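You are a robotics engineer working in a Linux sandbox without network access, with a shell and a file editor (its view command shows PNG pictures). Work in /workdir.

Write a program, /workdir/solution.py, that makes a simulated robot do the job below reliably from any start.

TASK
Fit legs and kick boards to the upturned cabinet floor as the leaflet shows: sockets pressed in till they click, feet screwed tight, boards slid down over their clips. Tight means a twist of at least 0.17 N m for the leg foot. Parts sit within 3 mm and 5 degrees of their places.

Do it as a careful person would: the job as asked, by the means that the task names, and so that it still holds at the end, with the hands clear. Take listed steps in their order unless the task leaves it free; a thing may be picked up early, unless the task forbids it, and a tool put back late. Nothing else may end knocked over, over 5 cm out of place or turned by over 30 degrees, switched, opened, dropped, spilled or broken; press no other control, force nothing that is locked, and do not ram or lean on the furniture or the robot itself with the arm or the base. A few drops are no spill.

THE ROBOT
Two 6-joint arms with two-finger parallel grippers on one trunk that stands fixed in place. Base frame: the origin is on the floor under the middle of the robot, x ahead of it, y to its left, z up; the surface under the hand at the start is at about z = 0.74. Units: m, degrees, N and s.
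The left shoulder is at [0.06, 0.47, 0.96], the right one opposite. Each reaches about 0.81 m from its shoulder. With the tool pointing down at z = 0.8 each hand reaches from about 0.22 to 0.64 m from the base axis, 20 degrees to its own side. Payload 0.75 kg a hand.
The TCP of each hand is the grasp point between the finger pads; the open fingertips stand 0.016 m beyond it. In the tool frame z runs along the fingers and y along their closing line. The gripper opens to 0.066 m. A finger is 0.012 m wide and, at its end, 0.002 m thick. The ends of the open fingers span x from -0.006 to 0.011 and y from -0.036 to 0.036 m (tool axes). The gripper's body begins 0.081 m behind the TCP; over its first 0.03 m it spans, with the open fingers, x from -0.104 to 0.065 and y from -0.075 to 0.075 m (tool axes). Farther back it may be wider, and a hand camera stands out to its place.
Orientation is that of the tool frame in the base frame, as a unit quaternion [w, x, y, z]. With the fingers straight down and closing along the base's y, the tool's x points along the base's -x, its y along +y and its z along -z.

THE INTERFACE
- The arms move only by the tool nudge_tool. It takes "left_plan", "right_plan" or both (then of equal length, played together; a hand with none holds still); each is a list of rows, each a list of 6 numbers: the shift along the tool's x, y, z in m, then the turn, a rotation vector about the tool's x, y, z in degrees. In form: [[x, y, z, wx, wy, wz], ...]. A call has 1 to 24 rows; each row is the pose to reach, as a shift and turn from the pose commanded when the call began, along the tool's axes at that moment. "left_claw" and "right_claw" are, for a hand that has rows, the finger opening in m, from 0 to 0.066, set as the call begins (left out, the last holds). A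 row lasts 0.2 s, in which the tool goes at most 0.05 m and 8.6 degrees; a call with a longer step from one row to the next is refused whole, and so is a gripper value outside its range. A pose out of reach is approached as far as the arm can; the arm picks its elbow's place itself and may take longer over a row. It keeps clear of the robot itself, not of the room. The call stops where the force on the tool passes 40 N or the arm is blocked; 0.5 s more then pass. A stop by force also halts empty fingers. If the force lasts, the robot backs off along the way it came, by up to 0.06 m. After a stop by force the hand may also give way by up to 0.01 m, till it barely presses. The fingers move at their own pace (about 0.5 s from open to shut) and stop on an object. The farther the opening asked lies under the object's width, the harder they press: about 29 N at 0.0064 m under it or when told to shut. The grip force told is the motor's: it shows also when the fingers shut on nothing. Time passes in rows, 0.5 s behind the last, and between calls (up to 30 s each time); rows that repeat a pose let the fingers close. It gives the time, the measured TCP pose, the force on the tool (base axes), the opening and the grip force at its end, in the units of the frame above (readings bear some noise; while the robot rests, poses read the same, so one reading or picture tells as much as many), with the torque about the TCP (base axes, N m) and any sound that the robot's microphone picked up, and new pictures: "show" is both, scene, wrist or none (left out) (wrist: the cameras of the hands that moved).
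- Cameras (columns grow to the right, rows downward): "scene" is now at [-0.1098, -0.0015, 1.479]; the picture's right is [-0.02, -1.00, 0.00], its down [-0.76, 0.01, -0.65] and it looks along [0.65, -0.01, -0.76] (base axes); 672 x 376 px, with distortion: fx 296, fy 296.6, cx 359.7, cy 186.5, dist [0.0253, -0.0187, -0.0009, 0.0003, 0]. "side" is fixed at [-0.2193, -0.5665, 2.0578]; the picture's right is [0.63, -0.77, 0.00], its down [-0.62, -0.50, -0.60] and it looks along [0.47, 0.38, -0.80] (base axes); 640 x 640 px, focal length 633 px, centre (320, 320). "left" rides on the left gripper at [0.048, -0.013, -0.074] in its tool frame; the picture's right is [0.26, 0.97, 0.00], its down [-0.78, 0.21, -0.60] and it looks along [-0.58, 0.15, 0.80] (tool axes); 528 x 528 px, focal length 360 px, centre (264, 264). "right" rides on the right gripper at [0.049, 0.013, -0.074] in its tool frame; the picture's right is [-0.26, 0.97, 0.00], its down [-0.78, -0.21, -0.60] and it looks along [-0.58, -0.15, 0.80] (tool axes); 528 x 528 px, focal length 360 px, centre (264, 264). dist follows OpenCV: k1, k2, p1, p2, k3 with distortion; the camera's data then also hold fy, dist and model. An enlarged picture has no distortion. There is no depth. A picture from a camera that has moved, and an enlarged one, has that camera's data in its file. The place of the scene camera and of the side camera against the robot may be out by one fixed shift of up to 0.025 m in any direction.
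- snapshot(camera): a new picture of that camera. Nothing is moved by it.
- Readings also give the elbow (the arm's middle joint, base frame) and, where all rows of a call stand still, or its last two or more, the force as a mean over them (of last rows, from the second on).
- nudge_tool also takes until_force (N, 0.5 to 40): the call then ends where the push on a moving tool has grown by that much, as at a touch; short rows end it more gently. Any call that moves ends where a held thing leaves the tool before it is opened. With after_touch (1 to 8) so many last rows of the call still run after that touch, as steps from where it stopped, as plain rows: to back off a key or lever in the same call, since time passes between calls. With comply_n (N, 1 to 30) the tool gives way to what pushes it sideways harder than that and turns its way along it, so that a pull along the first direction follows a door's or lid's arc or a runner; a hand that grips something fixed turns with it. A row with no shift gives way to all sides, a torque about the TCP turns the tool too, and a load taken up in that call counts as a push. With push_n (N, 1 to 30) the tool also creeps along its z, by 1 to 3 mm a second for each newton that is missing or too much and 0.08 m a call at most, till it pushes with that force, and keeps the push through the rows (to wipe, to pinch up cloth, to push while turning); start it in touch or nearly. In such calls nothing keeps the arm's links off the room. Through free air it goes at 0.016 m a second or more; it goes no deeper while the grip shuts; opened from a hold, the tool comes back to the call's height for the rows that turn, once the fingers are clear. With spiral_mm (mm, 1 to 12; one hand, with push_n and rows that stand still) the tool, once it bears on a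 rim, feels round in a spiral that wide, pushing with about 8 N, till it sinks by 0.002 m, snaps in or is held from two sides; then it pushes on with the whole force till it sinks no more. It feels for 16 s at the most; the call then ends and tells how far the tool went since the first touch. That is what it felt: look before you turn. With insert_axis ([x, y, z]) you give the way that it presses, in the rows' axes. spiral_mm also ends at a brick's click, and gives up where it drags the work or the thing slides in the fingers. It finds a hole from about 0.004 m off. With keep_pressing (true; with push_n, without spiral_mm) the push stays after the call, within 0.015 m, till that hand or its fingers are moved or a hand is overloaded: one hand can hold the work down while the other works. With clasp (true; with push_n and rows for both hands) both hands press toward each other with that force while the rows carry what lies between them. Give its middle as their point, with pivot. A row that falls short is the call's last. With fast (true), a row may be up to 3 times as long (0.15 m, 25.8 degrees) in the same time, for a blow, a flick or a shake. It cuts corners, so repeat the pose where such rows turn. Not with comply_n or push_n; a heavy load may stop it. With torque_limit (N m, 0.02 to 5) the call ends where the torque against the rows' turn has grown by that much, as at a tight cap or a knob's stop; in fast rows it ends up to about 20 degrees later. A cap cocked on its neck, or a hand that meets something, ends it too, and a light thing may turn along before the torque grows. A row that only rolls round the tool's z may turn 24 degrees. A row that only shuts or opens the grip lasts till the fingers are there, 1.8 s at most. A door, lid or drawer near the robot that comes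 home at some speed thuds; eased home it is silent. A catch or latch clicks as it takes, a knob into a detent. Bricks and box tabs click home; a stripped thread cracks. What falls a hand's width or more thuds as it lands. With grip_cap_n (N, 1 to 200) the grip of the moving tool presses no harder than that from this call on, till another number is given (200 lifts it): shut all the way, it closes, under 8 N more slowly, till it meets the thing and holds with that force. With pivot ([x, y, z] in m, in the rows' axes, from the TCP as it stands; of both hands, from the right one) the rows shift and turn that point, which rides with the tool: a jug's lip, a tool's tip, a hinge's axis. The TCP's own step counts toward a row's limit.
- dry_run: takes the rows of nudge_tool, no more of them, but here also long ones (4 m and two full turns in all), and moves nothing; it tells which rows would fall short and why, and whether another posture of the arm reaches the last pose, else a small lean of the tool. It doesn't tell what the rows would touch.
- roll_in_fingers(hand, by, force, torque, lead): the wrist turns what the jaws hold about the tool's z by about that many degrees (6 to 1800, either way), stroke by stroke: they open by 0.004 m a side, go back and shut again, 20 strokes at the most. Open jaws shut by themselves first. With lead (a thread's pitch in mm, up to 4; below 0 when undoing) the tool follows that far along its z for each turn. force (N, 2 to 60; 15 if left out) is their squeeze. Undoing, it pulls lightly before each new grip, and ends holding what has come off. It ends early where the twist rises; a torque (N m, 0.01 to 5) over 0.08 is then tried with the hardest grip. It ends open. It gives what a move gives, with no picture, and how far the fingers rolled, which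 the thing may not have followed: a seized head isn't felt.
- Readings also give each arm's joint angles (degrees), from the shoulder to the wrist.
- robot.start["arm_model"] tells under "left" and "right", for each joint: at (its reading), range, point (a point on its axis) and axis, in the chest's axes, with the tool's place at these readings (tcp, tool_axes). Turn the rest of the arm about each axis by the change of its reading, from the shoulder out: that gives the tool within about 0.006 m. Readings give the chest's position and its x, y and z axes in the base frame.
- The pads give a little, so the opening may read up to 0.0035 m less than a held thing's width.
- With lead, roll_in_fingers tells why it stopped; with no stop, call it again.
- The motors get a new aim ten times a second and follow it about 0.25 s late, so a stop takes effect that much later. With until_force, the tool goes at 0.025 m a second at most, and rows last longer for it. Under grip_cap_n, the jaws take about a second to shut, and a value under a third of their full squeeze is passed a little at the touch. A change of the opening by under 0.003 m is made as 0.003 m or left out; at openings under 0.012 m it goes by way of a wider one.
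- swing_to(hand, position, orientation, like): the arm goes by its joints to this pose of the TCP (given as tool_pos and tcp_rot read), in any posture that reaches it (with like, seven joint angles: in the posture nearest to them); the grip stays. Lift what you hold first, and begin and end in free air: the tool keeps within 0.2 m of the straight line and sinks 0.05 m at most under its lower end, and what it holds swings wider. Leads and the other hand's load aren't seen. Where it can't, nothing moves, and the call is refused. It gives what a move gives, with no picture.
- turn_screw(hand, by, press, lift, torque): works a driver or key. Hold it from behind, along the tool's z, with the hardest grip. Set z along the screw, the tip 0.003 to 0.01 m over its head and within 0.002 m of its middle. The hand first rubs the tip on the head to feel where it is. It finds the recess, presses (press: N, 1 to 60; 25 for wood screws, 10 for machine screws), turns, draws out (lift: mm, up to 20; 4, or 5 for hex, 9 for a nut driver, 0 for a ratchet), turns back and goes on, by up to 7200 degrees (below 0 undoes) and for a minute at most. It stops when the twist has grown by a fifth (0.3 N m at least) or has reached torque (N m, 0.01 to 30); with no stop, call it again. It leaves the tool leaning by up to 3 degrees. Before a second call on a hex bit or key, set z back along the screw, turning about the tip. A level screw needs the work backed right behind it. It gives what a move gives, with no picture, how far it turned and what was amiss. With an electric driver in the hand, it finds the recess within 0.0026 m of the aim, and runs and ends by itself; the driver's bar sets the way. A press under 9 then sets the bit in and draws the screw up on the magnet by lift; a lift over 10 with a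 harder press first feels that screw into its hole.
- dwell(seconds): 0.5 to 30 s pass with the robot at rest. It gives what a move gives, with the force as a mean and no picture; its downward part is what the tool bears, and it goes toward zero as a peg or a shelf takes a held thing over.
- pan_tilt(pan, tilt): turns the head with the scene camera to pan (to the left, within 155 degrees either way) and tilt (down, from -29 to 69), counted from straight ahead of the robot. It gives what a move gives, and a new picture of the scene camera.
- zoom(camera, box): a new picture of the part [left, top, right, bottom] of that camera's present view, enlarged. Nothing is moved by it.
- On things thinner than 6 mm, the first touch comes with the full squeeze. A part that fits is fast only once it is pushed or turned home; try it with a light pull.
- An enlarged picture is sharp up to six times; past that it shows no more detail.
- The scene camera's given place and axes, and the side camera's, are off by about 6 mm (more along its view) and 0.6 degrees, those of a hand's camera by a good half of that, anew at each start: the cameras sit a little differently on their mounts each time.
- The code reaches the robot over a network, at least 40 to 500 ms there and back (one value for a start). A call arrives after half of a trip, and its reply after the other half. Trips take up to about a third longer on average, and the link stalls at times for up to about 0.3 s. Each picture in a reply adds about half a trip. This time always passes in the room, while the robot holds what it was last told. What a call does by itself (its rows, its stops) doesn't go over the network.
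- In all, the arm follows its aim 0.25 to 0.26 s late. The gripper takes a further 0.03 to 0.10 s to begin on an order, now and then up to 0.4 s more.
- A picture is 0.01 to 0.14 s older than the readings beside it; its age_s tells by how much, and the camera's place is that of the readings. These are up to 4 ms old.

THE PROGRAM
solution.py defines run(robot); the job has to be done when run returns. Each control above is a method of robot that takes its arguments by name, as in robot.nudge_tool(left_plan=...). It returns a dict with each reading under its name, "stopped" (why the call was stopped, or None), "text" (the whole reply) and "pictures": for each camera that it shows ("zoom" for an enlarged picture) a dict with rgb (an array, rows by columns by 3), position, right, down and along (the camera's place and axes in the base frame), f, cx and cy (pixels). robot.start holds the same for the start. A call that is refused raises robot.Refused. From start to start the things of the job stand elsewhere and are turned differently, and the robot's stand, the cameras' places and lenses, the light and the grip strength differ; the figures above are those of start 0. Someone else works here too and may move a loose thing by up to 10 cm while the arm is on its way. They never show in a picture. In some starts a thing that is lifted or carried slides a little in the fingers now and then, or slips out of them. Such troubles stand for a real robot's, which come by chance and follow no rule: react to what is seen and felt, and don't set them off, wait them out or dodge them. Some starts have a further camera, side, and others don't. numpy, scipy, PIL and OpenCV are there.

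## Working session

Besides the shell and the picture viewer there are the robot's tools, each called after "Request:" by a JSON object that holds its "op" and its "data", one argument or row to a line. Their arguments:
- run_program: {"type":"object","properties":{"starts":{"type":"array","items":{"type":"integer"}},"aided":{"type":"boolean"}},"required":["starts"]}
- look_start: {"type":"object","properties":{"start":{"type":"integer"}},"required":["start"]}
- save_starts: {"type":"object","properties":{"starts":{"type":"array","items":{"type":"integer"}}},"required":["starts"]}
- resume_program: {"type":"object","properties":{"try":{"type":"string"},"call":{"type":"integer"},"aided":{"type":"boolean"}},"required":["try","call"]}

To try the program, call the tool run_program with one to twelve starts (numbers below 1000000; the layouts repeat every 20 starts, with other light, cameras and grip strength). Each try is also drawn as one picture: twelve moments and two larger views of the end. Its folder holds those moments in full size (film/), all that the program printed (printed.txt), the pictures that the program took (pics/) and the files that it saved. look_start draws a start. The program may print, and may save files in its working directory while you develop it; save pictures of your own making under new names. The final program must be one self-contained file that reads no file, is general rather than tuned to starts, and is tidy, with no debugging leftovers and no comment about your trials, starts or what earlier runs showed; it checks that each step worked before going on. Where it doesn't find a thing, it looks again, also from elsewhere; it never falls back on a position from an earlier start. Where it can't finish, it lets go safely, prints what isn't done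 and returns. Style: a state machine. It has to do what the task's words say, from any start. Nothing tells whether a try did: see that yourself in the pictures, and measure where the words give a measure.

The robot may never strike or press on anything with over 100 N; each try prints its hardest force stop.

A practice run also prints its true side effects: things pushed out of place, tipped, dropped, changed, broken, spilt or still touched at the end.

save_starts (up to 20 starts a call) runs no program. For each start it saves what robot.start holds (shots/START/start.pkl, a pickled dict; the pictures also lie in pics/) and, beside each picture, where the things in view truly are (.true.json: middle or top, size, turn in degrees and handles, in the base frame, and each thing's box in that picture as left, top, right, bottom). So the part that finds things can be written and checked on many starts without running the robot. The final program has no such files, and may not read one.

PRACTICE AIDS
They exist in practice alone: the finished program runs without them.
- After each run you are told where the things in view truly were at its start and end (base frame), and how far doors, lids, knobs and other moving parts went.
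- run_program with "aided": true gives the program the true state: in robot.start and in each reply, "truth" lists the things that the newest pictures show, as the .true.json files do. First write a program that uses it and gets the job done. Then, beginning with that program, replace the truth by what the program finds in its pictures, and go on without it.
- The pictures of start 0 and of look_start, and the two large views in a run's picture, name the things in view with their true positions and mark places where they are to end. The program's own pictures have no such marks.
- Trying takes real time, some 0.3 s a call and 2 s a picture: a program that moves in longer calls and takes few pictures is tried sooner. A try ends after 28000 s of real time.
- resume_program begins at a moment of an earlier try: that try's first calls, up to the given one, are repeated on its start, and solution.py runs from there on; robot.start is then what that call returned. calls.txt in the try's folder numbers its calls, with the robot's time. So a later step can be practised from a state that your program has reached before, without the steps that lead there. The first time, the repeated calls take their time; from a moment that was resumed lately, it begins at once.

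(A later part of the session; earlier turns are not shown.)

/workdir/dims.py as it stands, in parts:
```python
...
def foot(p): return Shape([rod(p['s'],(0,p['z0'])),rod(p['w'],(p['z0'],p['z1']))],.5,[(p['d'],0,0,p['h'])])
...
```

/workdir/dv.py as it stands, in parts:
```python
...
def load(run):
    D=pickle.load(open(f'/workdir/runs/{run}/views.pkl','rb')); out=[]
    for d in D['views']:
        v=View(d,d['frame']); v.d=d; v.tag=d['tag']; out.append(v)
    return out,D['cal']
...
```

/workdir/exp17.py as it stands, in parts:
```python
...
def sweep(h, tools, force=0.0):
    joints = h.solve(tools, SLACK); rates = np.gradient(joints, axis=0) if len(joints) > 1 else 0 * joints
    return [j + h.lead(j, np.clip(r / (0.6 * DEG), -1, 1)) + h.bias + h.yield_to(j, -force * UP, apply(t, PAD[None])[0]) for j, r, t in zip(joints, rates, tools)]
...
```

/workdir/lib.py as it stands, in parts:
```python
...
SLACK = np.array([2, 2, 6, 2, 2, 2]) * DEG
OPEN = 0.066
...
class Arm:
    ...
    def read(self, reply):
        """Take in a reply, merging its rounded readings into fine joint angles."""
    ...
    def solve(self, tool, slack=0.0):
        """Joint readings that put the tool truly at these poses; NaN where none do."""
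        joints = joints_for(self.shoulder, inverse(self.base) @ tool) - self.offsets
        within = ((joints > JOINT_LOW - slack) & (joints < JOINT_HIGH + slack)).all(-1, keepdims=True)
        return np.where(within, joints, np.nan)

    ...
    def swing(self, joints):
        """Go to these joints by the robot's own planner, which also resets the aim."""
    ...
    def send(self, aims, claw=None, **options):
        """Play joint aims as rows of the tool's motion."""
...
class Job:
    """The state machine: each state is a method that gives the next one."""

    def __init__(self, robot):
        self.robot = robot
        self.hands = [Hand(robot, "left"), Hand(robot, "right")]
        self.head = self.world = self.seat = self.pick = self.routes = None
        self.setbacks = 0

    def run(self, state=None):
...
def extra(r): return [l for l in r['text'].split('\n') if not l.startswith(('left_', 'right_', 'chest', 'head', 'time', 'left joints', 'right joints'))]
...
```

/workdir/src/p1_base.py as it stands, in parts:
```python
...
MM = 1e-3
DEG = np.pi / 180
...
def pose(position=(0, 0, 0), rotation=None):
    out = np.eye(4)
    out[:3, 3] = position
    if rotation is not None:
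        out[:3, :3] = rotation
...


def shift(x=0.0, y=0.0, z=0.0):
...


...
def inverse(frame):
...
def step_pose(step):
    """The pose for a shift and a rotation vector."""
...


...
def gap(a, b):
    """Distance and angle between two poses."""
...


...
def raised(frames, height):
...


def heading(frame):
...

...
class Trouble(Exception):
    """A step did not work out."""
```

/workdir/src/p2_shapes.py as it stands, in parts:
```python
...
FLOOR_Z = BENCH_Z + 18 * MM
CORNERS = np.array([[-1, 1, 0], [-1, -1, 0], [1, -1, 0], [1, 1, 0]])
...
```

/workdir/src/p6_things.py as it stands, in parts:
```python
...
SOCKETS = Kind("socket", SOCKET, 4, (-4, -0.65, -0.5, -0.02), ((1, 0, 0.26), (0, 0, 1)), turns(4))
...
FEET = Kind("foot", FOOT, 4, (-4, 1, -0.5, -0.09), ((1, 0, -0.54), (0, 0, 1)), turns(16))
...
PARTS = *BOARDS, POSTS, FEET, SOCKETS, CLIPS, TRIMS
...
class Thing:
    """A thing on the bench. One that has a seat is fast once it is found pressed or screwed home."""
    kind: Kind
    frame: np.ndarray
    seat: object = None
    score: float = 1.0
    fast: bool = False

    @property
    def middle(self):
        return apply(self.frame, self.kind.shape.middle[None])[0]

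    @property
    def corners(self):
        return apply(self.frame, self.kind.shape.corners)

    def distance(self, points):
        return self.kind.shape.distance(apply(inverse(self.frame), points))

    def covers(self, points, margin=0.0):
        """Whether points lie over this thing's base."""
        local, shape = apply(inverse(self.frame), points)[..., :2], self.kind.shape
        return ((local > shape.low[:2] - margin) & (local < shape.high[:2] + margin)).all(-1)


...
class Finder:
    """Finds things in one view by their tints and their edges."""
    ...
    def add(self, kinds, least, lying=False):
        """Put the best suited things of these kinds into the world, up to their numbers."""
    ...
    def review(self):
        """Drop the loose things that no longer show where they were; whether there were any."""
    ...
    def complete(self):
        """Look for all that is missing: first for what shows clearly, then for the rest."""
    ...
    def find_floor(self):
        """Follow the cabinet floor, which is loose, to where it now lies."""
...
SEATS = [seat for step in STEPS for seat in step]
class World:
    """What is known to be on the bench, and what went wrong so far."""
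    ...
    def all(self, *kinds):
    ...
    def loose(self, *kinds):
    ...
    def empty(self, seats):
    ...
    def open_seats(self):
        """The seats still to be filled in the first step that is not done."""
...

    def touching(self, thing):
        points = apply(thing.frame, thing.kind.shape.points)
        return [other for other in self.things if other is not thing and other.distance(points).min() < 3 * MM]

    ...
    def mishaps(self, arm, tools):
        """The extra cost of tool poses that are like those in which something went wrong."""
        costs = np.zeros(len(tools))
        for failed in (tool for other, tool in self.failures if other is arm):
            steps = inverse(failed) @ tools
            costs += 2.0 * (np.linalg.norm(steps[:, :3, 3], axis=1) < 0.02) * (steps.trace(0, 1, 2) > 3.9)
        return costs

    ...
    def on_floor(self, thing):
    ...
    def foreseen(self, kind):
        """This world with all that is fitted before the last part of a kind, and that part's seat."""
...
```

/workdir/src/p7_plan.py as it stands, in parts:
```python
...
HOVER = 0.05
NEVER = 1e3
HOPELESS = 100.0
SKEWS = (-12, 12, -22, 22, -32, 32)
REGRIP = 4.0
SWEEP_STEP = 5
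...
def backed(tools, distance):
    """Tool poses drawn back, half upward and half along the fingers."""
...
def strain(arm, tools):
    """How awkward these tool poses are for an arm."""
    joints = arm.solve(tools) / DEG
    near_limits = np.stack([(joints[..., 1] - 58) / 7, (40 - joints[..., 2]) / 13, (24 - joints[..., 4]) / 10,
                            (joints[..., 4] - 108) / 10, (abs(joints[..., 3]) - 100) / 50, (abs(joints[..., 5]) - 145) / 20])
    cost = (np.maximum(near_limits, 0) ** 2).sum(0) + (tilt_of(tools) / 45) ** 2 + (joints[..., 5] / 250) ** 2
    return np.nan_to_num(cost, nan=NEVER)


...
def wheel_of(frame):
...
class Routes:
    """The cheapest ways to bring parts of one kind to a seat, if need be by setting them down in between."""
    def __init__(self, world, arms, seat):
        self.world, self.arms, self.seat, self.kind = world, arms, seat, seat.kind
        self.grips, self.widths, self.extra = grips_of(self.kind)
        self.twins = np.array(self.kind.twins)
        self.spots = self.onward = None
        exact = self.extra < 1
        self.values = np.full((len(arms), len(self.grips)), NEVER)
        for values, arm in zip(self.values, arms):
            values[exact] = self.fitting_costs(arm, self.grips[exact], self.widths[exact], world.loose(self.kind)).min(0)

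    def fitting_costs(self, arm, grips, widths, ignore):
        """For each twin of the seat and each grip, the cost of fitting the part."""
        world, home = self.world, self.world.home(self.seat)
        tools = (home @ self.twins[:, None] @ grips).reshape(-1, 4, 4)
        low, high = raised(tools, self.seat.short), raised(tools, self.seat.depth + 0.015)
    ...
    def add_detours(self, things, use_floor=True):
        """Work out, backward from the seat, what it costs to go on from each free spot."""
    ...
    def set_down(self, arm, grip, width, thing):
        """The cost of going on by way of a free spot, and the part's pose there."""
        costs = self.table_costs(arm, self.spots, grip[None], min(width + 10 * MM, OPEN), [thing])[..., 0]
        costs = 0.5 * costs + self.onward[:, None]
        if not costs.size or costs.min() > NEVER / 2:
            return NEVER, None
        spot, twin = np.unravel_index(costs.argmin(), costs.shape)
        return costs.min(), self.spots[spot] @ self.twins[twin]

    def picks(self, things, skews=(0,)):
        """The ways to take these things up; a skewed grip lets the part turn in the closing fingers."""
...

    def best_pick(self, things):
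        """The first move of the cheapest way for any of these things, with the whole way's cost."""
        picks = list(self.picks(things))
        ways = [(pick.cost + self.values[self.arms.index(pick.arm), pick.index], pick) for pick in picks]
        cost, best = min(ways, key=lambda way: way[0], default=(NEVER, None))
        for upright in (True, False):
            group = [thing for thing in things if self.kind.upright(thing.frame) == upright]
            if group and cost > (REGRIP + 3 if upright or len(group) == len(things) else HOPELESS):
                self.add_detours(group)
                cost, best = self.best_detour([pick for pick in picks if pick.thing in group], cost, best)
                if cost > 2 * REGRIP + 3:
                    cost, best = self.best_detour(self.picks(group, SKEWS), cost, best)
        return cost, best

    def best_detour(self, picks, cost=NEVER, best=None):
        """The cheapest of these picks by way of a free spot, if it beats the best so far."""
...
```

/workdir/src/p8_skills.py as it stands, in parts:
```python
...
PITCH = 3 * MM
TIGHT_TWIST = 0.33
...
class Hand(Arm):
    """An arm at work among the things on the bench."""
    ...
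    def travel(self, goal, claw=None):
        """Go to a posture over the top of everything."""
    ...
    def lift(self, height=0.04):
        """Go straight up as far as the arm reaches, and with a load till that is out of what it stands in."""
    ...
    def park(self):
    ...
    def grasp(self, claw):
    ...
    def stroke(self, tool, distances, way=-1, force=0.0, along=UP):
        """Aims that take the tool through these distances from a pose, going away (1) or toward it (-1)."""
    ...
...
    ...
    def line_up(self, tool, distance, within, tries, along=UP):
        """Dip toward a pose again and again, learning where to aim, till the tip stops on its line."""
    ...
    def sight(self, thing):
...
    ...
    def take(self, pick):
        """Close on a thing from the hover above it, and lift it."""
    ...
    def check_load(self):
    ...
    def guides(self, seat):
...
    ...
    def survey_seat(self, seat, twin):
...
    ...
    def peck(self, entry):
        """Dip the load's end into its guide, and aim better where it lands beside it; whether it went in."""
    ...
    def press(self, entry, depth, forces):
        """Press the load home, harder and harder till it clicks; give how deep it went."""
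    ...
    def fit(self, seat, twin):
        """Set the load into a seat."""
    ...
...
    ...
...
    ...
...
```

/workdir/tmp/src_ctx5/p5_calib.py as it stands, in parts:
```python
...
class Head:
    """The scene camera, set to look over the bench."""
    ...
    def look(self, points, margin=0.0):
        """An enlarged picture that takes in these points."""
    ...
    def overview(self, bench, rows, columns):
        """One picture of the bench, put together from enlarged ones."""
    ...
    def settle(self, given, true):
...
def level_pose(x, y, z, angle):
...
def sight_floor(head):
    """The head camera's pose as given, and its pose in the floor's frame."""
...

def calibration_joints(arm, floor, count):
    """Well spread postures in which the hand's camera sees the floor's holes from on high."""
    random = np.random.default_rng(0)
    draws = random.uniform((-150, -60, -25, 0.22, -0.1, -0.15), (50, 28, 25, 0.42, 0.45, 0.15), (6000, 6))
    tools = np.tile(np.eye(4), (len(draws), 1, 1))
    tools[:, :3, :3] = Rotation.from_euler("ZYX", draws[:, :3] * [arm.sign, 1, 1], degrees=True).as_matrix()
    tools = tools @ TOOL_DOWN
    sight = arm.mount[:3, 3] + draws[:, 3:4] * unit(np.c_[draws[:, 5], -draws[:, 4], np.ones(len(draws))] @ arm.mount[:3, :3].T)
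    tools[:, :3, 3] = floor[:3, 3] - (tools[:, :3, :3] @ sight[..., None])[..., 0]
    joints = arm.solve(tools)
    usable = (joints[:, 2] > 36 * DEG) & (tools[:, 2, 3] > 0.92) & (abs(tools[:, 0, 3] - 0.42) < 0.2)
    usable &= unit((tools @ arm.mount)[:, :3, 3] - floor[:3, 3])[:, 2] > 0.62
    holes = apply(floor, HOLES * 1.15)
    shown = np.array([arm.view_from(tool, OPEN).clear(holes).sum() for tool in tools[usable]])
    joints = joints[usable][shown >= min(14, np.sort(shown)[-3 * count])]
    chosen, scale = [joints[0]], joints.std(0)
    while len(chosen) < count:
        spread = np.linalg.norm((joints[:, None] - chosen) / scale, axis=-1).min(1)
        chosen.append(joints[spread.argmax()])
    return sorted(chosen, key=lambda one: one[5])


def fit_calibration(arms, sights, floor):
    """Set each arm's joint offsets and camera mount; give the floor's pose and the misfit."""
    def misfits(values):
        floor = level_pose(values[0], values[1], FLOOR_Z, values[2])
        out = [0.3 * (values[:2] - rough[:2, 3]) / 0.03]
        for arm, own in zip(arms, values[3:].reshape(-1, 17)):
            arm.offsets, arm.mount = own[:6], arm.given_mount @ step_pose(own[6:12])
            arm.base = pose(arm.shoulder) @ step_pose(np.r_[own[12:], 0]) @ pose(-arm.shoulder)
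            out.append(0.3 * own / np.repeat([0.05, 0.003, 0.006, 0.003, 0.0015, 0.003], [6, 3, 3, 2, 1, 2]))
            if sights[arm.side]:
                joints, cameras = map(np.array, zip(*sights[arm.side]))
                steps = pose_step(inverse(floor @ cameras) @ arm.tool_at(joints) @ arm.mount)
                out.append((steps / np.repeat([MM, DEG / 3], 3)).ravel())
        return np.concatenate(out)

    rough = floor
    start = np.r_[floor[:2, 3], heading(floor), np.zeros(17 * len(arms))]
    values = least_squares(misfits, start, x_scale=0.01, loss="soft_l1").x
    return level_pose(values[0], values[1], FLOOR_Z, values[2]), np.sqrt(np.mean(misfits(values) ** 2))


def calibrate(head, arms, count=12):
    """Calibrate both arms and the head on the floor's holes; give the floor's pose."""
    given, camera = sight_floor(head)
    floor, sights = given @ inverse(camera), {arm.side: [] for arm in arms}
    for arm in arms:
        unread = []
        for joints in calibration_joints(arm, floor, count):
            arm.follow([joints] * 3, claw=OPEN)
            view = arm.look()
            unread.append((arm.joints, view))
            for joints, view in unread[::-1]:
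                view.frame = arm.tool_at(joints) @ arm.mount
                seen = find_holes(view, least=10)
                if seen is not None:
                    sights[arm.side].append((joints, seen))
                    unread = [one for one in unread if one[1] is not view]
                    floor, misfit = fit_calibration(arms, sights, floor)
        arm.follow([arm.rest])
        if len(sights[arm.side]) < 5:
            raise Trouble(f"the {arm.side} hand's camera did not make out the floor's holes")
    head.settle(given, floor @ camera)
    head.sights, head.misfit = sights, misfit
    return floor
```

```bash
            height = max(height, max(tops, default=0) + 0.012 - self.load.corners[:, 2].min())
        path = self.solve(np.array([raised(self.tool, rise) for rise in np.arange(6 * MM, height + 3 * MM, 6 * MM)]), SLACK)
        self.follow([self.joints, *itertools.takewhile(lambda joints: np.isfinite(joints[0]), path)])

    def park(self):
        if not self.parked:
            self.travel(self.rest)
            self.swing(self.rest)
            self.parked = True

    def grasp(self, claw):
        self.send([self.aim] * 4, claw)

    # Fine moves

    def stroke(self, tool, distances, way=-1, force=0.0, along=UP):
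        """Aims that take the tool through these distances from a pose, going away (1) or toward it (-1)."""
        joints = self.solve(np.array([pose(distance * along) @ tool for distance in (*distances, distances[-1] + 5 * MM)]), SLACK)
        if np.isnan(joints).any():
            raise Trouble(f"the {self.side} arm cannot reach that far")
        rates = joints[-1] - joints[-2]
        self.sense = way * np.sign(rates) * (abs(rates) > 0.075 * DEG)
        return [one + self.lead(one, self.sense) + self.bias + self.yield_to(one, -force * along, self.tip(tool)) for one in joints[:-1]]

    def glide(self, tools):
        """Aims that take the tool smoothly through these poses."""
        joints = self.solve(tools, SLACK)
        if np.isnan(joints).any():
            raise Trouble(f"the {self.side} arm cannot reach that far")
        senses = np.clip(np.gradient(joints, axis=0) / (0.6 * DEG), -1, 1)
        return [one + self.lead(one, sense) + self.bias for one, sense in zip(joints, senses)]

    def tip(self, tool):
        """The foot of the load, or else the point between the pads."""
        return (tool @ self.hold)[:3, 3] if self.load else apply(tool, PAD[None])[0]

    def offset(self, tool):
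        """How far the tip lies and is turned from where it would be with the tool in this pose."""
        return np.r_[self.tip(self.tool) - self.tip(tool), pose_step(self.tool @ inverse(tool))[3:]]

    def sunk(self, tool):
        return -self.offset(tool)[2]

    def learn(self, tool, gain):
        self.bias = np.clip(self.bias + gain * np.nan_to_num(self.solve(tool, SLACK) - self.joints), -2 * DEG, 2 * DEG)

    def line_up(self, tool, distance, within, tries, along=UP):
        """Dip toward a pose again and again, learning where to aim, till the tip stops on its line."""
        goal = pose(distance * along) @ tool
        for _ in range(tries):
            self.send(self.stroke(goal, [8 * MM] * 2, 1, along=along)
                      + self.stroke(goal, np.array([7, 5.5, 4, 2.5, 1, 0, 0, 0]) * MM, along=along))
            offset, first = self.offset(goal), not self.bias.any()
            lever = self.load.kind.shape.high[0] if self.load else 0.02
            aligned = np.linalg.norm([*np.cross(offset[:3], along), offset[:3] @ along / 3, offset[5] * lever]) < within
            self.learn(goal, 0.9 if first else 0.3 if aligned else 0.5)
            if aligned:
                break

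    # Taking and leaving

    def sight(self, thing):
        """Measure a resting thing from close by, trying the poses in which it looks alike from afar."""
        kind, shape, world = thing.kind, thing.kind.shape, self.world
        view, others = self.look(thing.corners, 20 * MM), screens(world.things, thing)
        guesses = [thing.frame]
        if kind in (CLIPS, TRIMS, POSTS):
            quarters = kind is not POSTS and kind.upright(thing.frame)
            guesses += turned(shape, thing.frame, (90, 180, 270) if quarters else (180,) * (not kind.upright(thing.frame)))
        if kind in (FEET, *BOARDS) and kind.upright(thing.frame) and not world.on_floor(thing):
            guesses.append(raised(thing.frame, 2 * BENCH_Z + POCKET - 2 * thing.corners[:, 2].min()))
        step = 1.5 * MM / np.linalg.norm((thing.corners - thing.middle)[:, :2], axis=1).max() / DEG
        found = [locate(shape, view, turned(shape, guess, np.arange(-4, 5) * step), disc(15 * MM, 1.2 * MM), LEVEL, others, 2)
                 for guess in guesses]
        frame, share = max(found, key=lambda one: one[1])
        if share < 0.36:
            world.things.remove(thing)
            world.phantoms.append(thing)
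            raise Trouble(f"a {kind.name} is not where it was")
        thing.frame = frame

    def take(self, pick):
        """Close on a thing from the hover above it, and lift it."""
        goal = pick.thing.frame @ pick.approach
        self.bias, back = np.zeros(6), unit(UP - goal[:3, 2])
        self.line_up(goal, 22 * MM, 2.5 * MM, 3, back)
        self.send(self.stroke(goal, np.array([17, 12, 8, 5, 3, 1.5, 0, 0, 0]) * MM, along=back))
        if np.linalg.norm(self.offset(goal)[:3] * [1, 1, 0.7]) > 2.2 * MM:
            self.learn(goal, 0.6)
            self.line_up(goal, 0, 2.2 * MM, 2, back)
        self.grasp(0)
        if abs(self.opening + 0.6 * MM - pick.width) > 3 * MM:
            self.grasp(pick.opening)
            raise Trouble(f"the fingers did not close on the {pick.thing.kind.name}")
        self.load, self.width = pick.thing, pick.width
        self.hold = step_pose(pose_step(inverse(self.tool) @ goal) * [1, 0, 1, 0, 1, 0]) @ inverse(pick.grip)
        self.lift()
        self.measure_load()

    def check_load(self):
        if self.load and self.opening < self.width - 6 * MM:
            lost, self.load = self.load, None
            self.world.things.remove(lost)
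            raise Trouble(f"a {lost.kind.name} slipped out of the fingers")

    def measure_load(self):
        """Find how the load lies in the fingers, between which it may slide and swivel."""
        self.check_load()
        shape, tool = self.load.kind.shape, self.tool
        frame, pad = tool @ self.hold, apply(tool, PAD[None])[0]
        view = self.look(apply(frame, shape.corners))
        shifts = disc(12 * MM, 1.2 * MM)[:, [0, 2, 1]] @ tool[:3, :3].T
        merit, found, share = -np.inf, frame, 0.0
        for angles in (range(-9, 10, 3), [*range(-36, -9, 3), *range(12, 37, 3)]):
            for angle in angles if share < 0.55 else ():
                guess = spun(frame, pad, step_pose(np.r_[0, 0, 0, tool[:3, 1] * angle * DEG]))
                fit = locate(shape, view, [guess], shifts, FREE, tries=2, blurs=FINE_BLURS)
                moved = pose_step(pose(-PAD) @ inverse(tool) @ fit[0] @ inverse(self.hold) @ pose(PAD))
                doubt = abs(moved) @ [3, 15, 3, 0.3, 0.15, 0.3 * (self.load.kind is not FEET)]
                if fit[1] - doubt > merit:
                    merit, (found, share) = fit[1] - doubt, fit
        if share < 0.33:
            raise Trouble(f"the {self.load.kind.name} was not made out in the fingers")
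        self.hold, self.load.frame = inverse(tool) @ found, found

    def let_go(self):
        """Open the fingers and draw them up from the load."""
        self.load.frame, self.load = self.tool @ self.hold, None
        self.grasp(self.width + 10 * MM)
        self.lift(0.035)

    def set_down(self, frame):
        """Stand the load on a free spot."""
        thing = self.load
        self.travel(self.solve(raised(frame @ inverse(self.hold), 0.03), SLACK))
        with contextlib.suppress(Trouble):
            self.measure_load()
        if not self.load:
            raise Trouble(f"a {thing.kind.name} slipped out of the fingers")
        tool = frame @ inverse(self.hold)
        self.bias = np.zeros(6)
        self.line_up(tool, 5 * MM, 2.5 * MM, 2)
        self.send(self.stroke(tool, np.array([3.5, 2, 0.5, -1, -2.5, -2.5]) * MM))
        self.let_go()
        thing.frame, thing.score = frame, 0.6

    # Fitting

    def guides(self, seat):
        """The things along which a part slides into a seat, the lowest first."""
        near = self.world.touching(Thing(seat.kind, self.world.home(seat)))
        return sorted((thing for thing in near if thing.kind in seat.guides and (thing.seat or thing.kind is PANELS)),
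                      key=lambda thing: thing.frame[2, 3])

    def mouth(self, seat, guide):
        """The point at which a part enters a guide."""
        points, top = apply(self.world.home(seat), seat.kind.shape.points), guide.corners[:, 2].max()
        near = points[guide.distance(points) < 3 * MM]
        return np.r_[(near.min(0) + near.max(0))[:2] / 2, top]

    def viewpoint(self, entry, guide, mouth):
        """A posture near the entry in which the hand's camera sees most of a guide's mouth past the load."""
        lengthwise = (entry @ self.hold)[:3, 0] * 0.05
        moves = np.array([np.r_[x, y, z] * MM + k * lengthwise for x in (0, -20, 20, -45, 45) for y in (0, -20, 20, -45, 45)
                          for z in (16, 30) for k in (range(-2, 3) if self.load.kind in BOARDS else (0,))])
        tools = np.array([pose(move) @ entry for move in moves])
        joints = self.solve(tools)
        room = self.room(np.nan_to_num(joints))
        merits = -4 * np.linalg.norm(moves, axis=1) - 5 * (room < 3 * MM) - np.maximum(0.6 - room / (20 * MM), 0)
        merits[np.isnan(joints[:, 0])] = -np.inf
        for k in np.flatnonzero(merits > merits.max() - 1):
            view = self.view_from(tools[k], self.opening)
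            points = apply(guide.frame, guide.kind.shape.outline(apply(inverse(guide.frame), view.eye[None])[0])[1])
            points = points[np.linalg.norm(points - mouth, axis=1) < (0.025 if guide.kind is CLIPS else 0.045)]
            others = [(self.load.kind.shape, tools[k] @ self.hold, MM)]
            others += screens(self.world.all(FEET, POSTS), guide) * (guide.kind is CLIPS)
            merits[k] += view.clear(points, others).sum() / max(1, len(points))
        return joints[merits.argmax()]

    def measure_guide(self, guide, mouth):
        """How a guide is moved from where it should stand."""
        view = self.look(mouth + CORNERS * 0.035 - 0.01 * UP)
        shape, others = guide.kind.shape, screens(self.world.things, guide)
        frame, share = locate(shape, view, [guide.frame], disc(5 * MM, 1.2 * MM), FREE if guide.kind is POSTS else UPRIGHT,
                              others, 2, blurs=FINE_BLURS[1:])
        if share < 0.25:
            raise Trouble(f"the {guide.kind.name} was not made out past the {self.load.kind.name}")
        return frame @ inverse(guide.frame)

    def survey_seat(self, seat, twin):
        """Measure the load and its guides; give the tool's pose at the entry that suits them best."""
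        start = raised(self.world.home(seat) @ twin, seat.depth)
        rates, errors, rises = [], [], []
        for guide in self.guides(seat):
            mouth = self.mouth(seat, guide)
            self.travel(self.viewpoint(start @ inverse(self.hold), guide, mouth))
            self.measure_load()
            moved = self.measure_guide(guide, mouth)
            change = apply(moved, mouth[None])[0] - mouth
            firm = guide.frame[:2, :2].T * [[0.3 if guide.kind in BOARDS else 1], [1]]
            rates += [*firm @ np.c_[np.eye(2), np.cross(UP, mouth - start[:3, 3])[:2]], [0, 0, 0.02]]
            errors += [*firm @ change[:2], 0.02 * heading(moved)]
            rises.append(change[2])
        if not rises:
            raise Trouble(f"there is nothing to hold the {seat.kind.name}")
        x, y, angle = np.linalg.lstsq(rates, errors)[0]
        return shift(x, y, np.mean(rises)) @ spun(start, start[:3, 3], turn("z", angle / DEG)) @ inverse(self.hold)

    def peck(self, entry):
        """Dip the load's end into its guide, and aim better where it lands beside it; whether it went in."""
        self.send(self.stroke(entry, [8 * MM] * 2, 1) + self.stroke(entry, np.arange(7, -5, -1.5) * MM)
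                  + self.stroke(entry, [-5.5 * MM] * 3, force=1.0))
        self.check_load()
        offset = self.offset(entry)
        if 1.5 * MM < self.sunk(entry) <= 4.5 * MM:
            self.send(self.stroke(self.tool, np.array([-1.5, -3, -4, -4, -4]) * MM, force=3.0))
        if self.sunk(entry) > 4.5 * MM:
            return True
        self.learn(pose(-offset[:3] * [1, 1, 0]) @ spun(self.tool, self.tip(self.tool), turn("z", -offset[5] / DEG)), 0.5)
        return False

    def slide(self, entry, depth):
        """Take the load down along its guide."""
        while self.sunk(entry) < depth - 2.5 * MM:
            before = self.sunk(entry)
            for force in (0, 4, 9):
                heights = -np.linspace(self.sunk(entry), min(before + 20 * MM, depth), 7)
                self.send(self.stroke(entry, np.r_[heights, heights[-1]], force=force))
                if self.sunk(entry) > min(before + 8 * MM, depth - 2.5 * MM):
                    break
            else:
                return

    def clicked(self):
        return "snap" in self.heard or "click" in self.heard

    def press(self, entry, depth, forces):
        """Press the load home, harder and harder till it clicks; give how deep it went."""
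        for force in forces:
            self.send(self.stroke(pose((depth - self.sunk(entry)) * -UP) @ self.tool, [0] * 3, force=force))
            if self.clicked():
                break
        reached = self.sunk(entry)
        self.send(self.stroke(self.tool, [0] * 2))
        return reached

    def enter(self, seat, twin):
        """Bring the load into each of its guides, feeling ever farther round; give the tool's pose at the entry."""
        tops = sorted({round(guide.corners[:, 2].max(), 3) for guide in self.guides(seat)}, reverse=True)
        self.bias = np.zeros(6)
        for reach in np.array([0.6, 1.2, 1.8]) * MM:
            entry = self.survey_seat(seat, twin)
            self.line_up(entry, 3 * MM, 1.5 * MM, 2)
            spokes = [shift()] * 3 + [shift(reach * np.cos(angle), reach * np.sin(angle)) for angle in np.arange(5) * 0.8 * np.pi]
            if all(any(self.peck(spoke @ raised(entry, top - tops[0])) for spoke in spokes) for top in tops):
                return entry
            self.send(self.stroke(entry, np.linspace(-self.sunk(entry), 10 * MM, 6), 1))
        raise Trouble(f"the {seat.kind.name} would not go in")

    def fit(self, seat, twin):
        """Set the load into a seat."""
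        self.heard = ""
        entry, depth = self.enter(seat, twin), seat.depth - seat.short
        if seat.kind is SOCKETS:
            self.press(entry, depth, (12, 18, 24, 30, 36, 43))
            if not self.clicked():
                raise Trouble("the socket did not click")
        else:
            self.slide(entry, depth)
            if self.press(entry, depth, (3,)) < depth - 3 * MM:
                raise Trouble(f"the {seat.kind.name} stuck on its way down")
        self.check_load()
        thing = self.load
        thing.seat = seat
        self.let_go()
        thing.frame, thing.fast = raised(self.world.home(seat), seat.short), seat.kind is SOCKETS

    # Making fast

    def gauge(self, thing):
        """Measure how far above its seat a thing stands; if it is not there at all, forget it."""
        shape, home = thing.kind.shape, self.world.home(thing.seat)
        view, others = self.look(thing.corners, 12 * MM), screens(self.world.things, thing)
        heights = np.arange(-2 * MM, thing.seat.short + 8 * MM, 1.2 * MM)
        shifts = (disc(2.5 * MM, 1.2 * MM)[:, None] + np.outer(heights, UP)).reshape(-1, 3)
        frame, share = locate(shape, view, [home], shifts, UPRIGHT, others, 4, slack=(3 * MM, 3 * DEG))
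        offset = frame[:3, 3] - home[:3, 3]
        if share < 0.3 or np.linalg.norm(offset[:2]) > 4 * MM:
            raise Trouble(f"the {thing.kind.name} was not made out in its place")
        thing.frame = raised(home, max(offset[2], 0))
        return offset[2]

    def tamp(self, thing, tool):
        """Push a thing down into its seat with the shut fingertips."""
        depth = thing.frame[2, 3] - self.world.home(thing.seat)[2, 3]
        self.travel(self.solve(raised(tool, 0.03)), 0)
        self.bias, self.heard = np.zeros(6), ""
        self.line_up(tool, 6 * MM, 2 * MM, 2)
        self.slide(tool, depth)
        self.press(tool, depth, (6, 12))
        self.lift()
        self.grasp(OPEN)

    def turn_wheel(self, tools, squeeze):
        """Pinch a wheel so lightly that it can slip, turn it, and come back open; give the twist at the end."""
        stride = 2 if tilt_of(tools[0]) < 11 and len(tools) > 12 else 1
        aims = self.glide(tools)[::stride]
        self.send(aims[:1] * 6 + aims + aims[-1:] * 2, 0, grip_cap_n=squeeze, fast=stride > 1)
        twist = self.moment[2]
        aims = self.glide(tools[::-1])
        start = self.glide(tools[[0, 0]])
        self.send([self.aim] * 3 + aims[::2 * stride] + start, OPEN, grip_cap_n=200, fast=True)
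        self.learn(tools[0], 0.3)
        return twist

    def screw(self, foot, sweep):
        """Wind a foot down with a light pinch, then tighten it with a firm one."""
        home = wheel_of(self.world.home(foot.seat))
        self.travel(self.solve(raised(pose(wheel_of(foot.frame)) @ sweep[0], 0.03), SLACK), OPEN)
        self.bias, lowest, idle, squeeze = np.zeros(6), self.gauge(foot), 0, 12
        self.send(self.stroke(pose(wheel_of(foot.frame)) @ sweep[0], np.array([20, 12, 6, 3, 0, 0]) * MM))
        drops = np.arange(len(sweep)) * SWEEP_STEP / 360 * PITCH
        while idle < 1.5 * 360 + 3 * len(sweep) * SWEEP_STEP:
            rise = self.gauge(foot)
            lowest, idle = (rise, 0) if rise < lowest - 0.7 * MM else (lowest, idle)
            tools = raised(pose(home) @ sweep, np.maximum(rise - drops, 0))
            if rise < 1.2 * MM or idle > 200:
                twists = [self.turn_wheel(tools[:7], squeeze) for _ in range(2)]
                if max(twists) > TIGHT_TWIST and rise < 2.5 * MM:
                    foot.frame, foot.fast = self.world.home(foot.seat), True
                    return
                squeeze = min(squeeze + 2 * (max(twists) > 0.17), 20)
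            self.turn_wheel(tools, 4 if idle < 200 else 7)
            idle += len(sweep) * SWEEP_STEP
        raise Trouble("the foot would not screw down")
E
sed -i 's/^import copy$/import contextlib\nimport copy/' src/p1_base.py
```

```text
(no output)
```

```bash
cd /workdir; python3 - <<'E'
p='/workdir/src/p8_skills.py'; s=open(p).read()
a=s.index('    def enter(self'); b=s.index('    def fit(self')
s=s[:a]+'''    def probe(self, entry, reach):
        """Peck at an entry, and then round about it; give the pose at which the load went in, or None."""
        spokes = [shift()] * 3 + [shift(reach * np.cos(angle), reach * np.sin(angle)) for angle in np.arange(5) * 0.8 * np.pi]
        return next((spoke @ entry for spoke in spokes if self.peck(spoke @ entry)), None)

    def enter(self, seat, twin):
        """Bring the load into each of its guides in turn; give the tool's pose at the entry."""
        tops = sorted({round(guide.corners[:, 2].max(), 3) for guide in self.guides(seat)}, reverse=True)
        self.bias = np.zeros(6)
        for reach in np.array([0.7, 1.3, 1.9]) * MM:
            entry = found = self.survey_seat(seat, twin)
            self.line_up(entry, 3 * MM, 1.5 * MM, 2)
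            for drop in np.diff(tops, prepend=tops[0]):
                found = None if found is None else self.probe(raised(found, drop), reach)
            if found is not None:
                return raised(found, tops[0] - tops[-1])
            self.send(self.stroke(entry, np.linspace(-self.sunk(entry), 10 * MM, 6), 1))
        raise Trouble(f"the {seat.kind.name} would not go in")

'''+s[b:]
s=s.replace('''        """Measure how far above its seat a thing stands; if it is not there at all, forget it."""''','''        """Measure how far above its seat a thing stands; NaN if it does not show there."""''')
s=s.replace('''            raise Trouble(f"the {thing.kind.name} was not made out in its place")
''','''            return np.nan
''')
s=s.replace('''        """Push a thing down into its seat with the shut fingertips."""''','''        """Push a thing down with the shut fingertips, and feel and see that it is home."""''')
s=s.replace('''        self.press(tool, depth, (6, 12))
        self.lift()
        self.grasp(OPEN)
''','''        felt = abs(self.press(tool, depth, (5, 10)) - depth) < 3.5 * MM
        self.lift()
        self.grasp(OPEN)
        rise = self.gauge(thing)
        if not (felt if np.isnan(rise) else rise < 2 * MM):
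            raise Trouble(f"the {thing.kind.name} is not home")
''')
a=s.index('    def screw(self')
s=s[:a]+'''    def screw(self, foot, sweep):
        """Wind a foot down with a light pinch, and tighten it with a firm one."""
        home, swept = pose(wheel_of(self.world.home(foot.seat))), SWEEP_STEP * np.arange(len(sweep))
        self.travel(self.solve(raised(pose(wheel_of(foot.frame)) @ sweep[0], 0.03), SLACK), OPEN)
        self.bias, lowest, idle, squeeze = np.zeros(6), self.gauge(foot), 0, 12
        if np.isnan(lowest):
            raise Trouble("the foot was not made out on its post")
        self.send(self.stroke(raised(home @ sweep[0], lowest), np.array([20, 12, 6, 3, 0, 0]) * MM))
        rise = lowest
        while idle < 500 + 2 * swept[-1]:
            tools = raised(home @ sweep, np.maximum(rise - swept / 360 * PITCH, 0))
            if rise < 1.2 * MM or idle > 250:
                twist = max(self.turn_wheel(tools[:7], squeeze) for _ in range(2))
                if twist > TIGHT_TWIST and rise < 2.5 * MM:
                    return self.lift()
                squeeze = min(squeeze + 2 * (twist > TIGHT_TWIST / 2), 20)
            self.turn_wheel(tools, 7 if idle > 250 else 4)
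            rise = self.gauge(foot)
            if np.isnan(rise):
                raise Trouble("the foot was not made out on its post")
            lowest, idle = (rise, 0) if rise < lowest - 0.7 * MM else (lowest, idle + swept[-1])
        raise Trouble("the foot would not screw down")
'''
open(p,'w').write(s)

p='/workdir/src/p6_things.py'; s=open(p).read()
s=s.replace('''            steps = inverse(failed) @ tools
            costs += 2.0 * (np.linalg.norm(steps[:, :3, 3], axis=1) < 0.02) * (steps.trace(0, 1, 2) > 3.9)
''','''            near = np.linalg.norm(tools[:, :2, 3] - failed[:2, 3], axis=1) < 0.035
            costs += 2.0 * near * ((tools[:, :3, :3] * failed[:3, :3]).sum((1, 2)) > 2.9)
''')
s=s.replace('''    fast: bool = False
''','''    fast: bool = False
    tries: int = 0
''')
s=s.replace('''    def touching(self, thing):''','''    def adopt(self):
        """Count the loose parts that stand in an open seat as put there."""
        for thing, seat in itertools.product(self.loose(*PARTS), self.open_seats()):
            if thing.kind is seat.kind is not SOCKETS and not thing.seat and self.empty([seat]):
                berth = raised(self.home(seat), seat.short * (seat.kind is FEET))
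                if any((np.array(gap(thing.frame @ twin, berth)) < (4 * MM, 12 * DEG)).all() for twin in thing.kind.twins):
                    thing.seat, thing.frame = seat, berth

    def touching(self, thing):''')
open(p,'w').write(s)

p='/workdir/src/p5_calib.py'; s=open(p).read()
s=s.replace('''    head.settle(given, floor @ camera)
    head.sights, head.misfit = sights, misfit
    return floor''','''    if gap(inverse(camera), inverse(sight_floor(head)[1]))[0] > 4 * MM:
        raise Trouble("the cabinet floor was moved while the arms were measured")
    head.settle(given, floor @ camera)
    return floor''')
s=s.replace("floor, misfit = fit_calibration(arms, sights, floor)","floor = fit_calibration(arms, sights, floor)")
s=s.replace("give the floor's pose and the misfit.","give the floor's pose.")
s=s.replace('''    return level_pose(values[0], values[1], FLOOR_Z, values[2]), np.sqrt(np.mean(misfits(values) ** 2))''','''    misfits(values)
    return level_pose(values[0], values[1], FLOOR_Z, values[2])''')
s=s.replace('''    """Set each arm's joint offsets and camera mount; give the floor's pose."""
    def misfits(values):
        floor = level_pose(values[0], values[1], FLOOR_Z, values[2])
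        out = [0.3 * (values[:2] - rough[:2, 3]) / 0.03]
        for arm, own in zip(arms, values[3:].reshape(-1, 17)):
            arm.offsets, arm.mount = own[:6], arm.given_mount @ step_pose(own[6:12])
            arm.base = pose(arm.shoulder) @ step_pose(np.r_[own[12:], 0]) @ pose(-arm.shoulder)
''','''    """Set each arm's joint offsets, base and camera mount; give the floor's pose."""
    def adopt(values):
        for arm, own in zip(arms, values[3:].reshape(-1, 17)):
            arm.offsets, arm.mount = own[:6], arm.given_mount @ step_pose(own[6:12])
            arm.base = pose(arm.shoulder) @ step_pose(np.r_[own[12:], 0]) @ pose(-arm.shoulder)
        return level_pose(values[0], values[1], FLOOR_Z, values[2])

    def misfits(values):
        floor = adopt(values)
        out = [0.3 * (values[:2] - rough[:2, 3]) / 0.03]
        for arm, own in zip(arms, values[3:].reshape(-1, 17)):
''')
s=s.replace('''    rough = floor
    start = np.r_[floor[:2, 3], heading(floor), np.zeros(17 * len(arms))]
    values = least_squares(misfits, start, x_scale=0.01, loss="soft_l1").x
    misfits(values)
    return level_pose(values[0], values[1], FLOOR_Z, values[2])''','''    start = np.r_[rough[:2, 3], heading(rough), np.zeros(17 * len(arms))]
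    return adopt(least_squares(misfits, start, x_scale=0.01, loss="soft_l1").x)''')
s=s.replace("def fit_calibration(arms, sights, floor):","def fit_calibration(arms, sights, rough):")
s=s.replace("def calibration_joints(arm, floor, count):\n    \"\"\"Well spread postures in which the hand's camera sees the floor's holes from on high.\"\"\"","def lookouts(arm, floor, count):\n    \"\"\"Well spread postures in which the hand's camera sees a floor's holes from on high.\"\"\"")
s=s.replace("calibration_joints(","lookouts(")
s=s.replace('''    joints = joints[usable][shown >= min(14, np.sort(shown)[-3 * count])]
    chosen, scale = [joints[0]], joints.std(0)
''','''    if len(shown) < 3 * count:
        return []
    joints = joints[usable][shown >= min(14, np.sort(shown)[-3 * count])]
    chosen, scale = [joints[0]], joints.std(0)
''')
open(p,'w').write(s)
E
cat > src/p9_job.py <<'E'
# ---------------------------------------------------------------- the job

MOST_SETBACKS = 30
MOST_FETCHES = 120


class Job:
    """The state machine: each state is a method that gives the next one."""

    def __init__(self, robot):
        self.robot = robot
        self.hands = [Hand(robot, "left"), Hand(robot, "right")]
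        self.head = self.world = self.pick = self.routes = None
        self.setbacks = self.fetches = self.searches = 0
        self.urgency = {}

    def run(self, state):
        while state and self.setbacks < MOST_SETBACKS + 5:
            try:
                state = state()
            except (Trouble, self.robot.Refused, ValueError, LookupError) as trouble:
                print(f"Setback: {trouble}.")
                self.setbacks += 1
                state = self.recover
        self.report()

    def report(self):
        done = [thing.seat for thing in self.world.things if thing.fast] if self.world else []
        left = collections.Counter(seat.kind.name for seat in SEATS if seat not in done)
        print("Not done: " + ", ".join(f"{count} x {name}" for name, count in left.items()) if left else "All parts are fitted.")

    def clear_for(self, worker=None):
        """Park every hand but the one that is to work."""
        for hand in self.hands:
            if hand is not worker:
                hand.park()

    def urgent(self, thing):
        """Whether a loose part lies on the cabinet floor, or will be shut in by what is fitted before it."""
        world = self.world
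        key = thing, thing.frame.tobytes(), world.open_seats()[0].kind
        if key not in self.urgency and world.panel.covers(thing.middle[None], 0.13)[0]:
            later, seat = world.foreseen(thing.kind)
            now, then = (Routes(one, self.hands, seat).ease(thing) for one in (world, later))
            self.urgency[key] = now < HOPELESS and (world.on_floor(thing) or then > max(now + 6, 12))
        return self.urgency.get(key, False)

    # States

    def calibrate(self):
        for hand in self.hands:
            hand.swing(hand.rest)
        self.head = Head(self.robot)
        self.world = World(calibrate(self.head, self.hands))
        for hand in self.hands:
            hand.world, hand.parked = self.world, True
        return self.survey

    def survey(self):
        """Find what is missing with the head's camera."""
        self.clear_for()
        finder = Finder(self.head.overview(self.world.bench, 2, 3), self.world)
        finder.review()
        finder.complete()
        self.world.adopt()
        return self.search if any(map(self.world.missing, PARTS)) and self.searches < 6 else self.choose

    def search(self):
        """Look for what is still missing with the hands' cameras, from new places each time."""
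        world = self.world
        self.searches += 1
        for (x, y), hand in itertools.product(((0, 0.08), (0.17, 0.1), (0.1, 0.33), (-0.1, 0.33), (0, 0.52)), self.hands):
            for joints in lookouts(hand, world.floor @ shift(x, y * hand.sign), 3)[self.searches % 3:][:1]:
                if any(map(world.missing, PARTS)):
                    self.clear_for(hand)
                    hand.travel(joints, OPEN)
                    Finder(hand.look(), world).add(PARTS, 0.5, lying=True)
        world.adopt()
        return self.choose

    def choose(self):
        """Settle what to do next, and with which hand."""
        world, seats = self.world, self.world.open_seats()
        if any(thing.seat and not thing.fast for thing in world.things):
            return self.fasten
        if not seats or self.fetches >= MOST_FETCHES:
            return self.finish
        urgent = [thing for thing in world.loose(*PARTS) if self.urgent(thing)]
        for thing in (thing for thing in urgent if thing.kind is not seats[0].kind):
            later, seat = world.foreseen(thing.kind)
            self.routes = Routes(later, self.hands, seat)
            self.routes.add_detours([thing], use_floor=False)
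            cost, self.pick = self.routes.best_detour(Routes(world, self.hands, seat).picks([thing], (0, *SKEWS)))
            if cost < HOPELESS:
                return self.fetch
        things = world.loose(seats[0].kind)
        for group, seat in itertools.product(([thing for thing in things if thing in urgent], things), seats):
            if group:
                self.routes = Routes(world, self.hands, seat)
                cost, self.pick = self.routes.best_pick(group)
                if cost < HOPELESS:
                    return self.fetch
        self.setbacks += 4
        world.things = [thing for thing in world.things if thing not in things]
        raise Trouble(f"no {seats[0].kind.name} was found that a hand can fit")

    def fetch(self):
        pick, hand = self.pick, self.pick.arm
        self.fetches += 1
        self.clear_for(hand)
        hand.travel(hand.solve(backed(pick.thing.frame @ pick.approach, HOVER)), pick.opening)
        before = pick.thing.frame
        hand.sight(pick.thing)
        if (np.array(gap(before, pick.thing.frame)) > (6 * MM, 6 * DEG)).any():
            return self.choose
        hand.take(pick)
        return self.deliver

    def deliver(self):
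        """Fit the load, unless it is not its turn or another grip would do much better."""
        hand, routes, thing = self.pick.arm, self.routes, self.pick.thing
        if routes.world is not self.world or routes.extra[self.pick.index] >= 1:
            return self.put_down
        grip = inverse(hand.hold)
        costs = routes.fitting_costs(hand, grip[None], np.array([hand.width]), [thing])[:, 0]
        if costs.min() > REGRIP + 1 and costs.min() > min(routes.set_down(hand, grip, hand.width, thing)[0], HOPELESS):
            return self.put_down
        hand.fit(routes.seat, routes.twins[costs.argmin()])
        if thing.kind not in (SOCKETS, FEET):
            rise = hand.gauge(thing)
            thing.fast = not thing.seat.short if np.isnan(rise) else rise < 2 * MM
        return self.check

    def put_down(self):
        hand = self.pick.arm
        spot = self.routes.set_down(hand, inverse(hand.hold), hand.width, hand.load)[1]
        if spot is None:
            raise Trouble(f"there is no free spot for the {hand.load.kind.name}")
        hand.set_down(spot)
        return self.check

    def fasten(self):
        """Screw or push home the part that stands in its seat; one that is never found home is looked for anew."""
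        world = self.world
        thing = next(thing for thing in world.things if thing.seat and not thing.fast)
        thing.tries += 1
        if thing.tries > 3:
            world.things.remove(thing)
            return self.survey
        hand, how = (best_sweep if thing.kind is FEET else best_push)(world, self.hands, thing)
        self.clear_for(hand)
        (hand.screw if thing.kind is FEET else hand.tamp)(thing, how)
        thing.frame, thing.fast = world.home(thing.seat), True
        return self.check

    def check(self):
        """See where the cabinet floor lies now, and whether the loose things are still in their places."""
        world = self.world
        self.clear_for()
        finder = Finder(self.head.overview(world.bench, 1, 2), world)
        finder.find_floor()
        Finder(self.head.look(np.r_[world.panel.corners, raised(world.floor, 0.1)[:3, 3] + CORNERS * 0.1], 10 * MM), world).find_floor()
        changed = finder.review() or any(map(world.missing, PARTS))
        return self.finish if self.setbacks >= MOST_SETBACKS else self.survey if changed else self.choose

    def recover(self):
        """Get the working hand free, and remember the pose in which things went wrong."""
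        if not self.world:
            return self.calibrate if self.setbacks < 4 else None
        for hand in (hand for hand in self.hands if not hand.parked):
            self.world.failures.append((hand, hand.tool))
            hand.check_load()
            if not hand.load:
                hand.send([hand.aim] * 4, hand.opening + 8 * MM, grip_cap_n=200)
            hand.lift()
        if any(hand.load for hand in self.hands):
            return self.put_down
        return self.finish if self.setbacks >= MOST_SETBACKS else self.check

    def finish(self):
        self.clear_for()


def run(robot):
    job = Job(robot)
    job.run(job.calibrate)
E
python3 - <<'E'
p='/workdir/src/p1_base.py'; s=open(p).read()
s=s.replace("import contextlib","import collections\nimport contextlib"); open(p,'w').write(s)
p='/workdir/src/p7_plan.py'; s=open(p).read()
s=s.replace('''        self.spots = self.onward = None
        exact = self.extra < 1
        self.values = np.full((len(arms), len(self.grips)), NEVER)
        for values, arm in zip(self.values, arms):
            values[exact] = self.fitting_costs(arm, self.grips[exact], self.widths[exact], world.loose(self.kind)).min(0)
''','''        self.spots = self.onward = None

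    @functools.cached_property
    def values(self):
        """For each arm and grip, the cost of the rest of the way."""
        values, exact = np.full((len(self.arms), len(self.grips)), NEVER), self.extra < 1
        for row, arm in zip(values, self.arms):
            row[exact] = self.fitting_costs(arm, self.grips[exact], self.widths[exact], self.world.loose(self.kind)).min(0)
        return values
''')
s=s.replace('''        """The cost of going on by way of a free spot, and the part's pose there."""
''','''        """The cost of going on by way of a free spot, and the part's pose there."""
        if self.spots is None:
            self.add_detours([thing])
''')
s=s.replace('''    def best_pick(self, things):''','''    def ease(self, thing):
        return min((pick.cost for pick in self.picks([thing])), default=NEVER)

    def best_pick(self, things):''')
open(p,'w').write(s)
E
grep -n "add_detours" -A12 src/p7_plan.py | sed -n 1,16p
```

```text
247:    def add_detours(self, things, use_floor=True):
248-        """Work out, backward from the seat, what it costs to go on from each free spot."""
249-        rests = self.kind.rests[:1] if self.kind.upright(things[0].frame) else self.kind.rests
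250-        ignore = things if len(things) == 1 else ()
251-        self.spots = self.free_spots(rests, ignore, use_floor)
252-        usual = np.flatnonzero((self.extra < 1) | (len(rests) > 1))
253-        costs = np.array([self.table_costs(arm, self.spots, self.grips[usual], opening_for(self.widths[usual]), ignore,
254-                                           thorough=False).min(1) for arm in self.arms]) + self.extra[usual]
255-        for _ in range(3):
256-            self.onward = np.minimum(REGRIP + (0.5 * costs + self.values[:, None, usual]).min((0, 2)), NEVER / 5)
257-            self.values[:, usual] = np.minimum(self.values[:, usual], (0.5 * costs + self.onward[:, None]).min(1, initial=NEVER))
258-
259-    def set_down(self, arm, grip, width, thing):
--
262:            self.add_detours([thing])
263-        costs = self.table_costs(arm, self.spots, grip[None], min(width + 10 * MM, OPEN), [thing])[..., 0]
```

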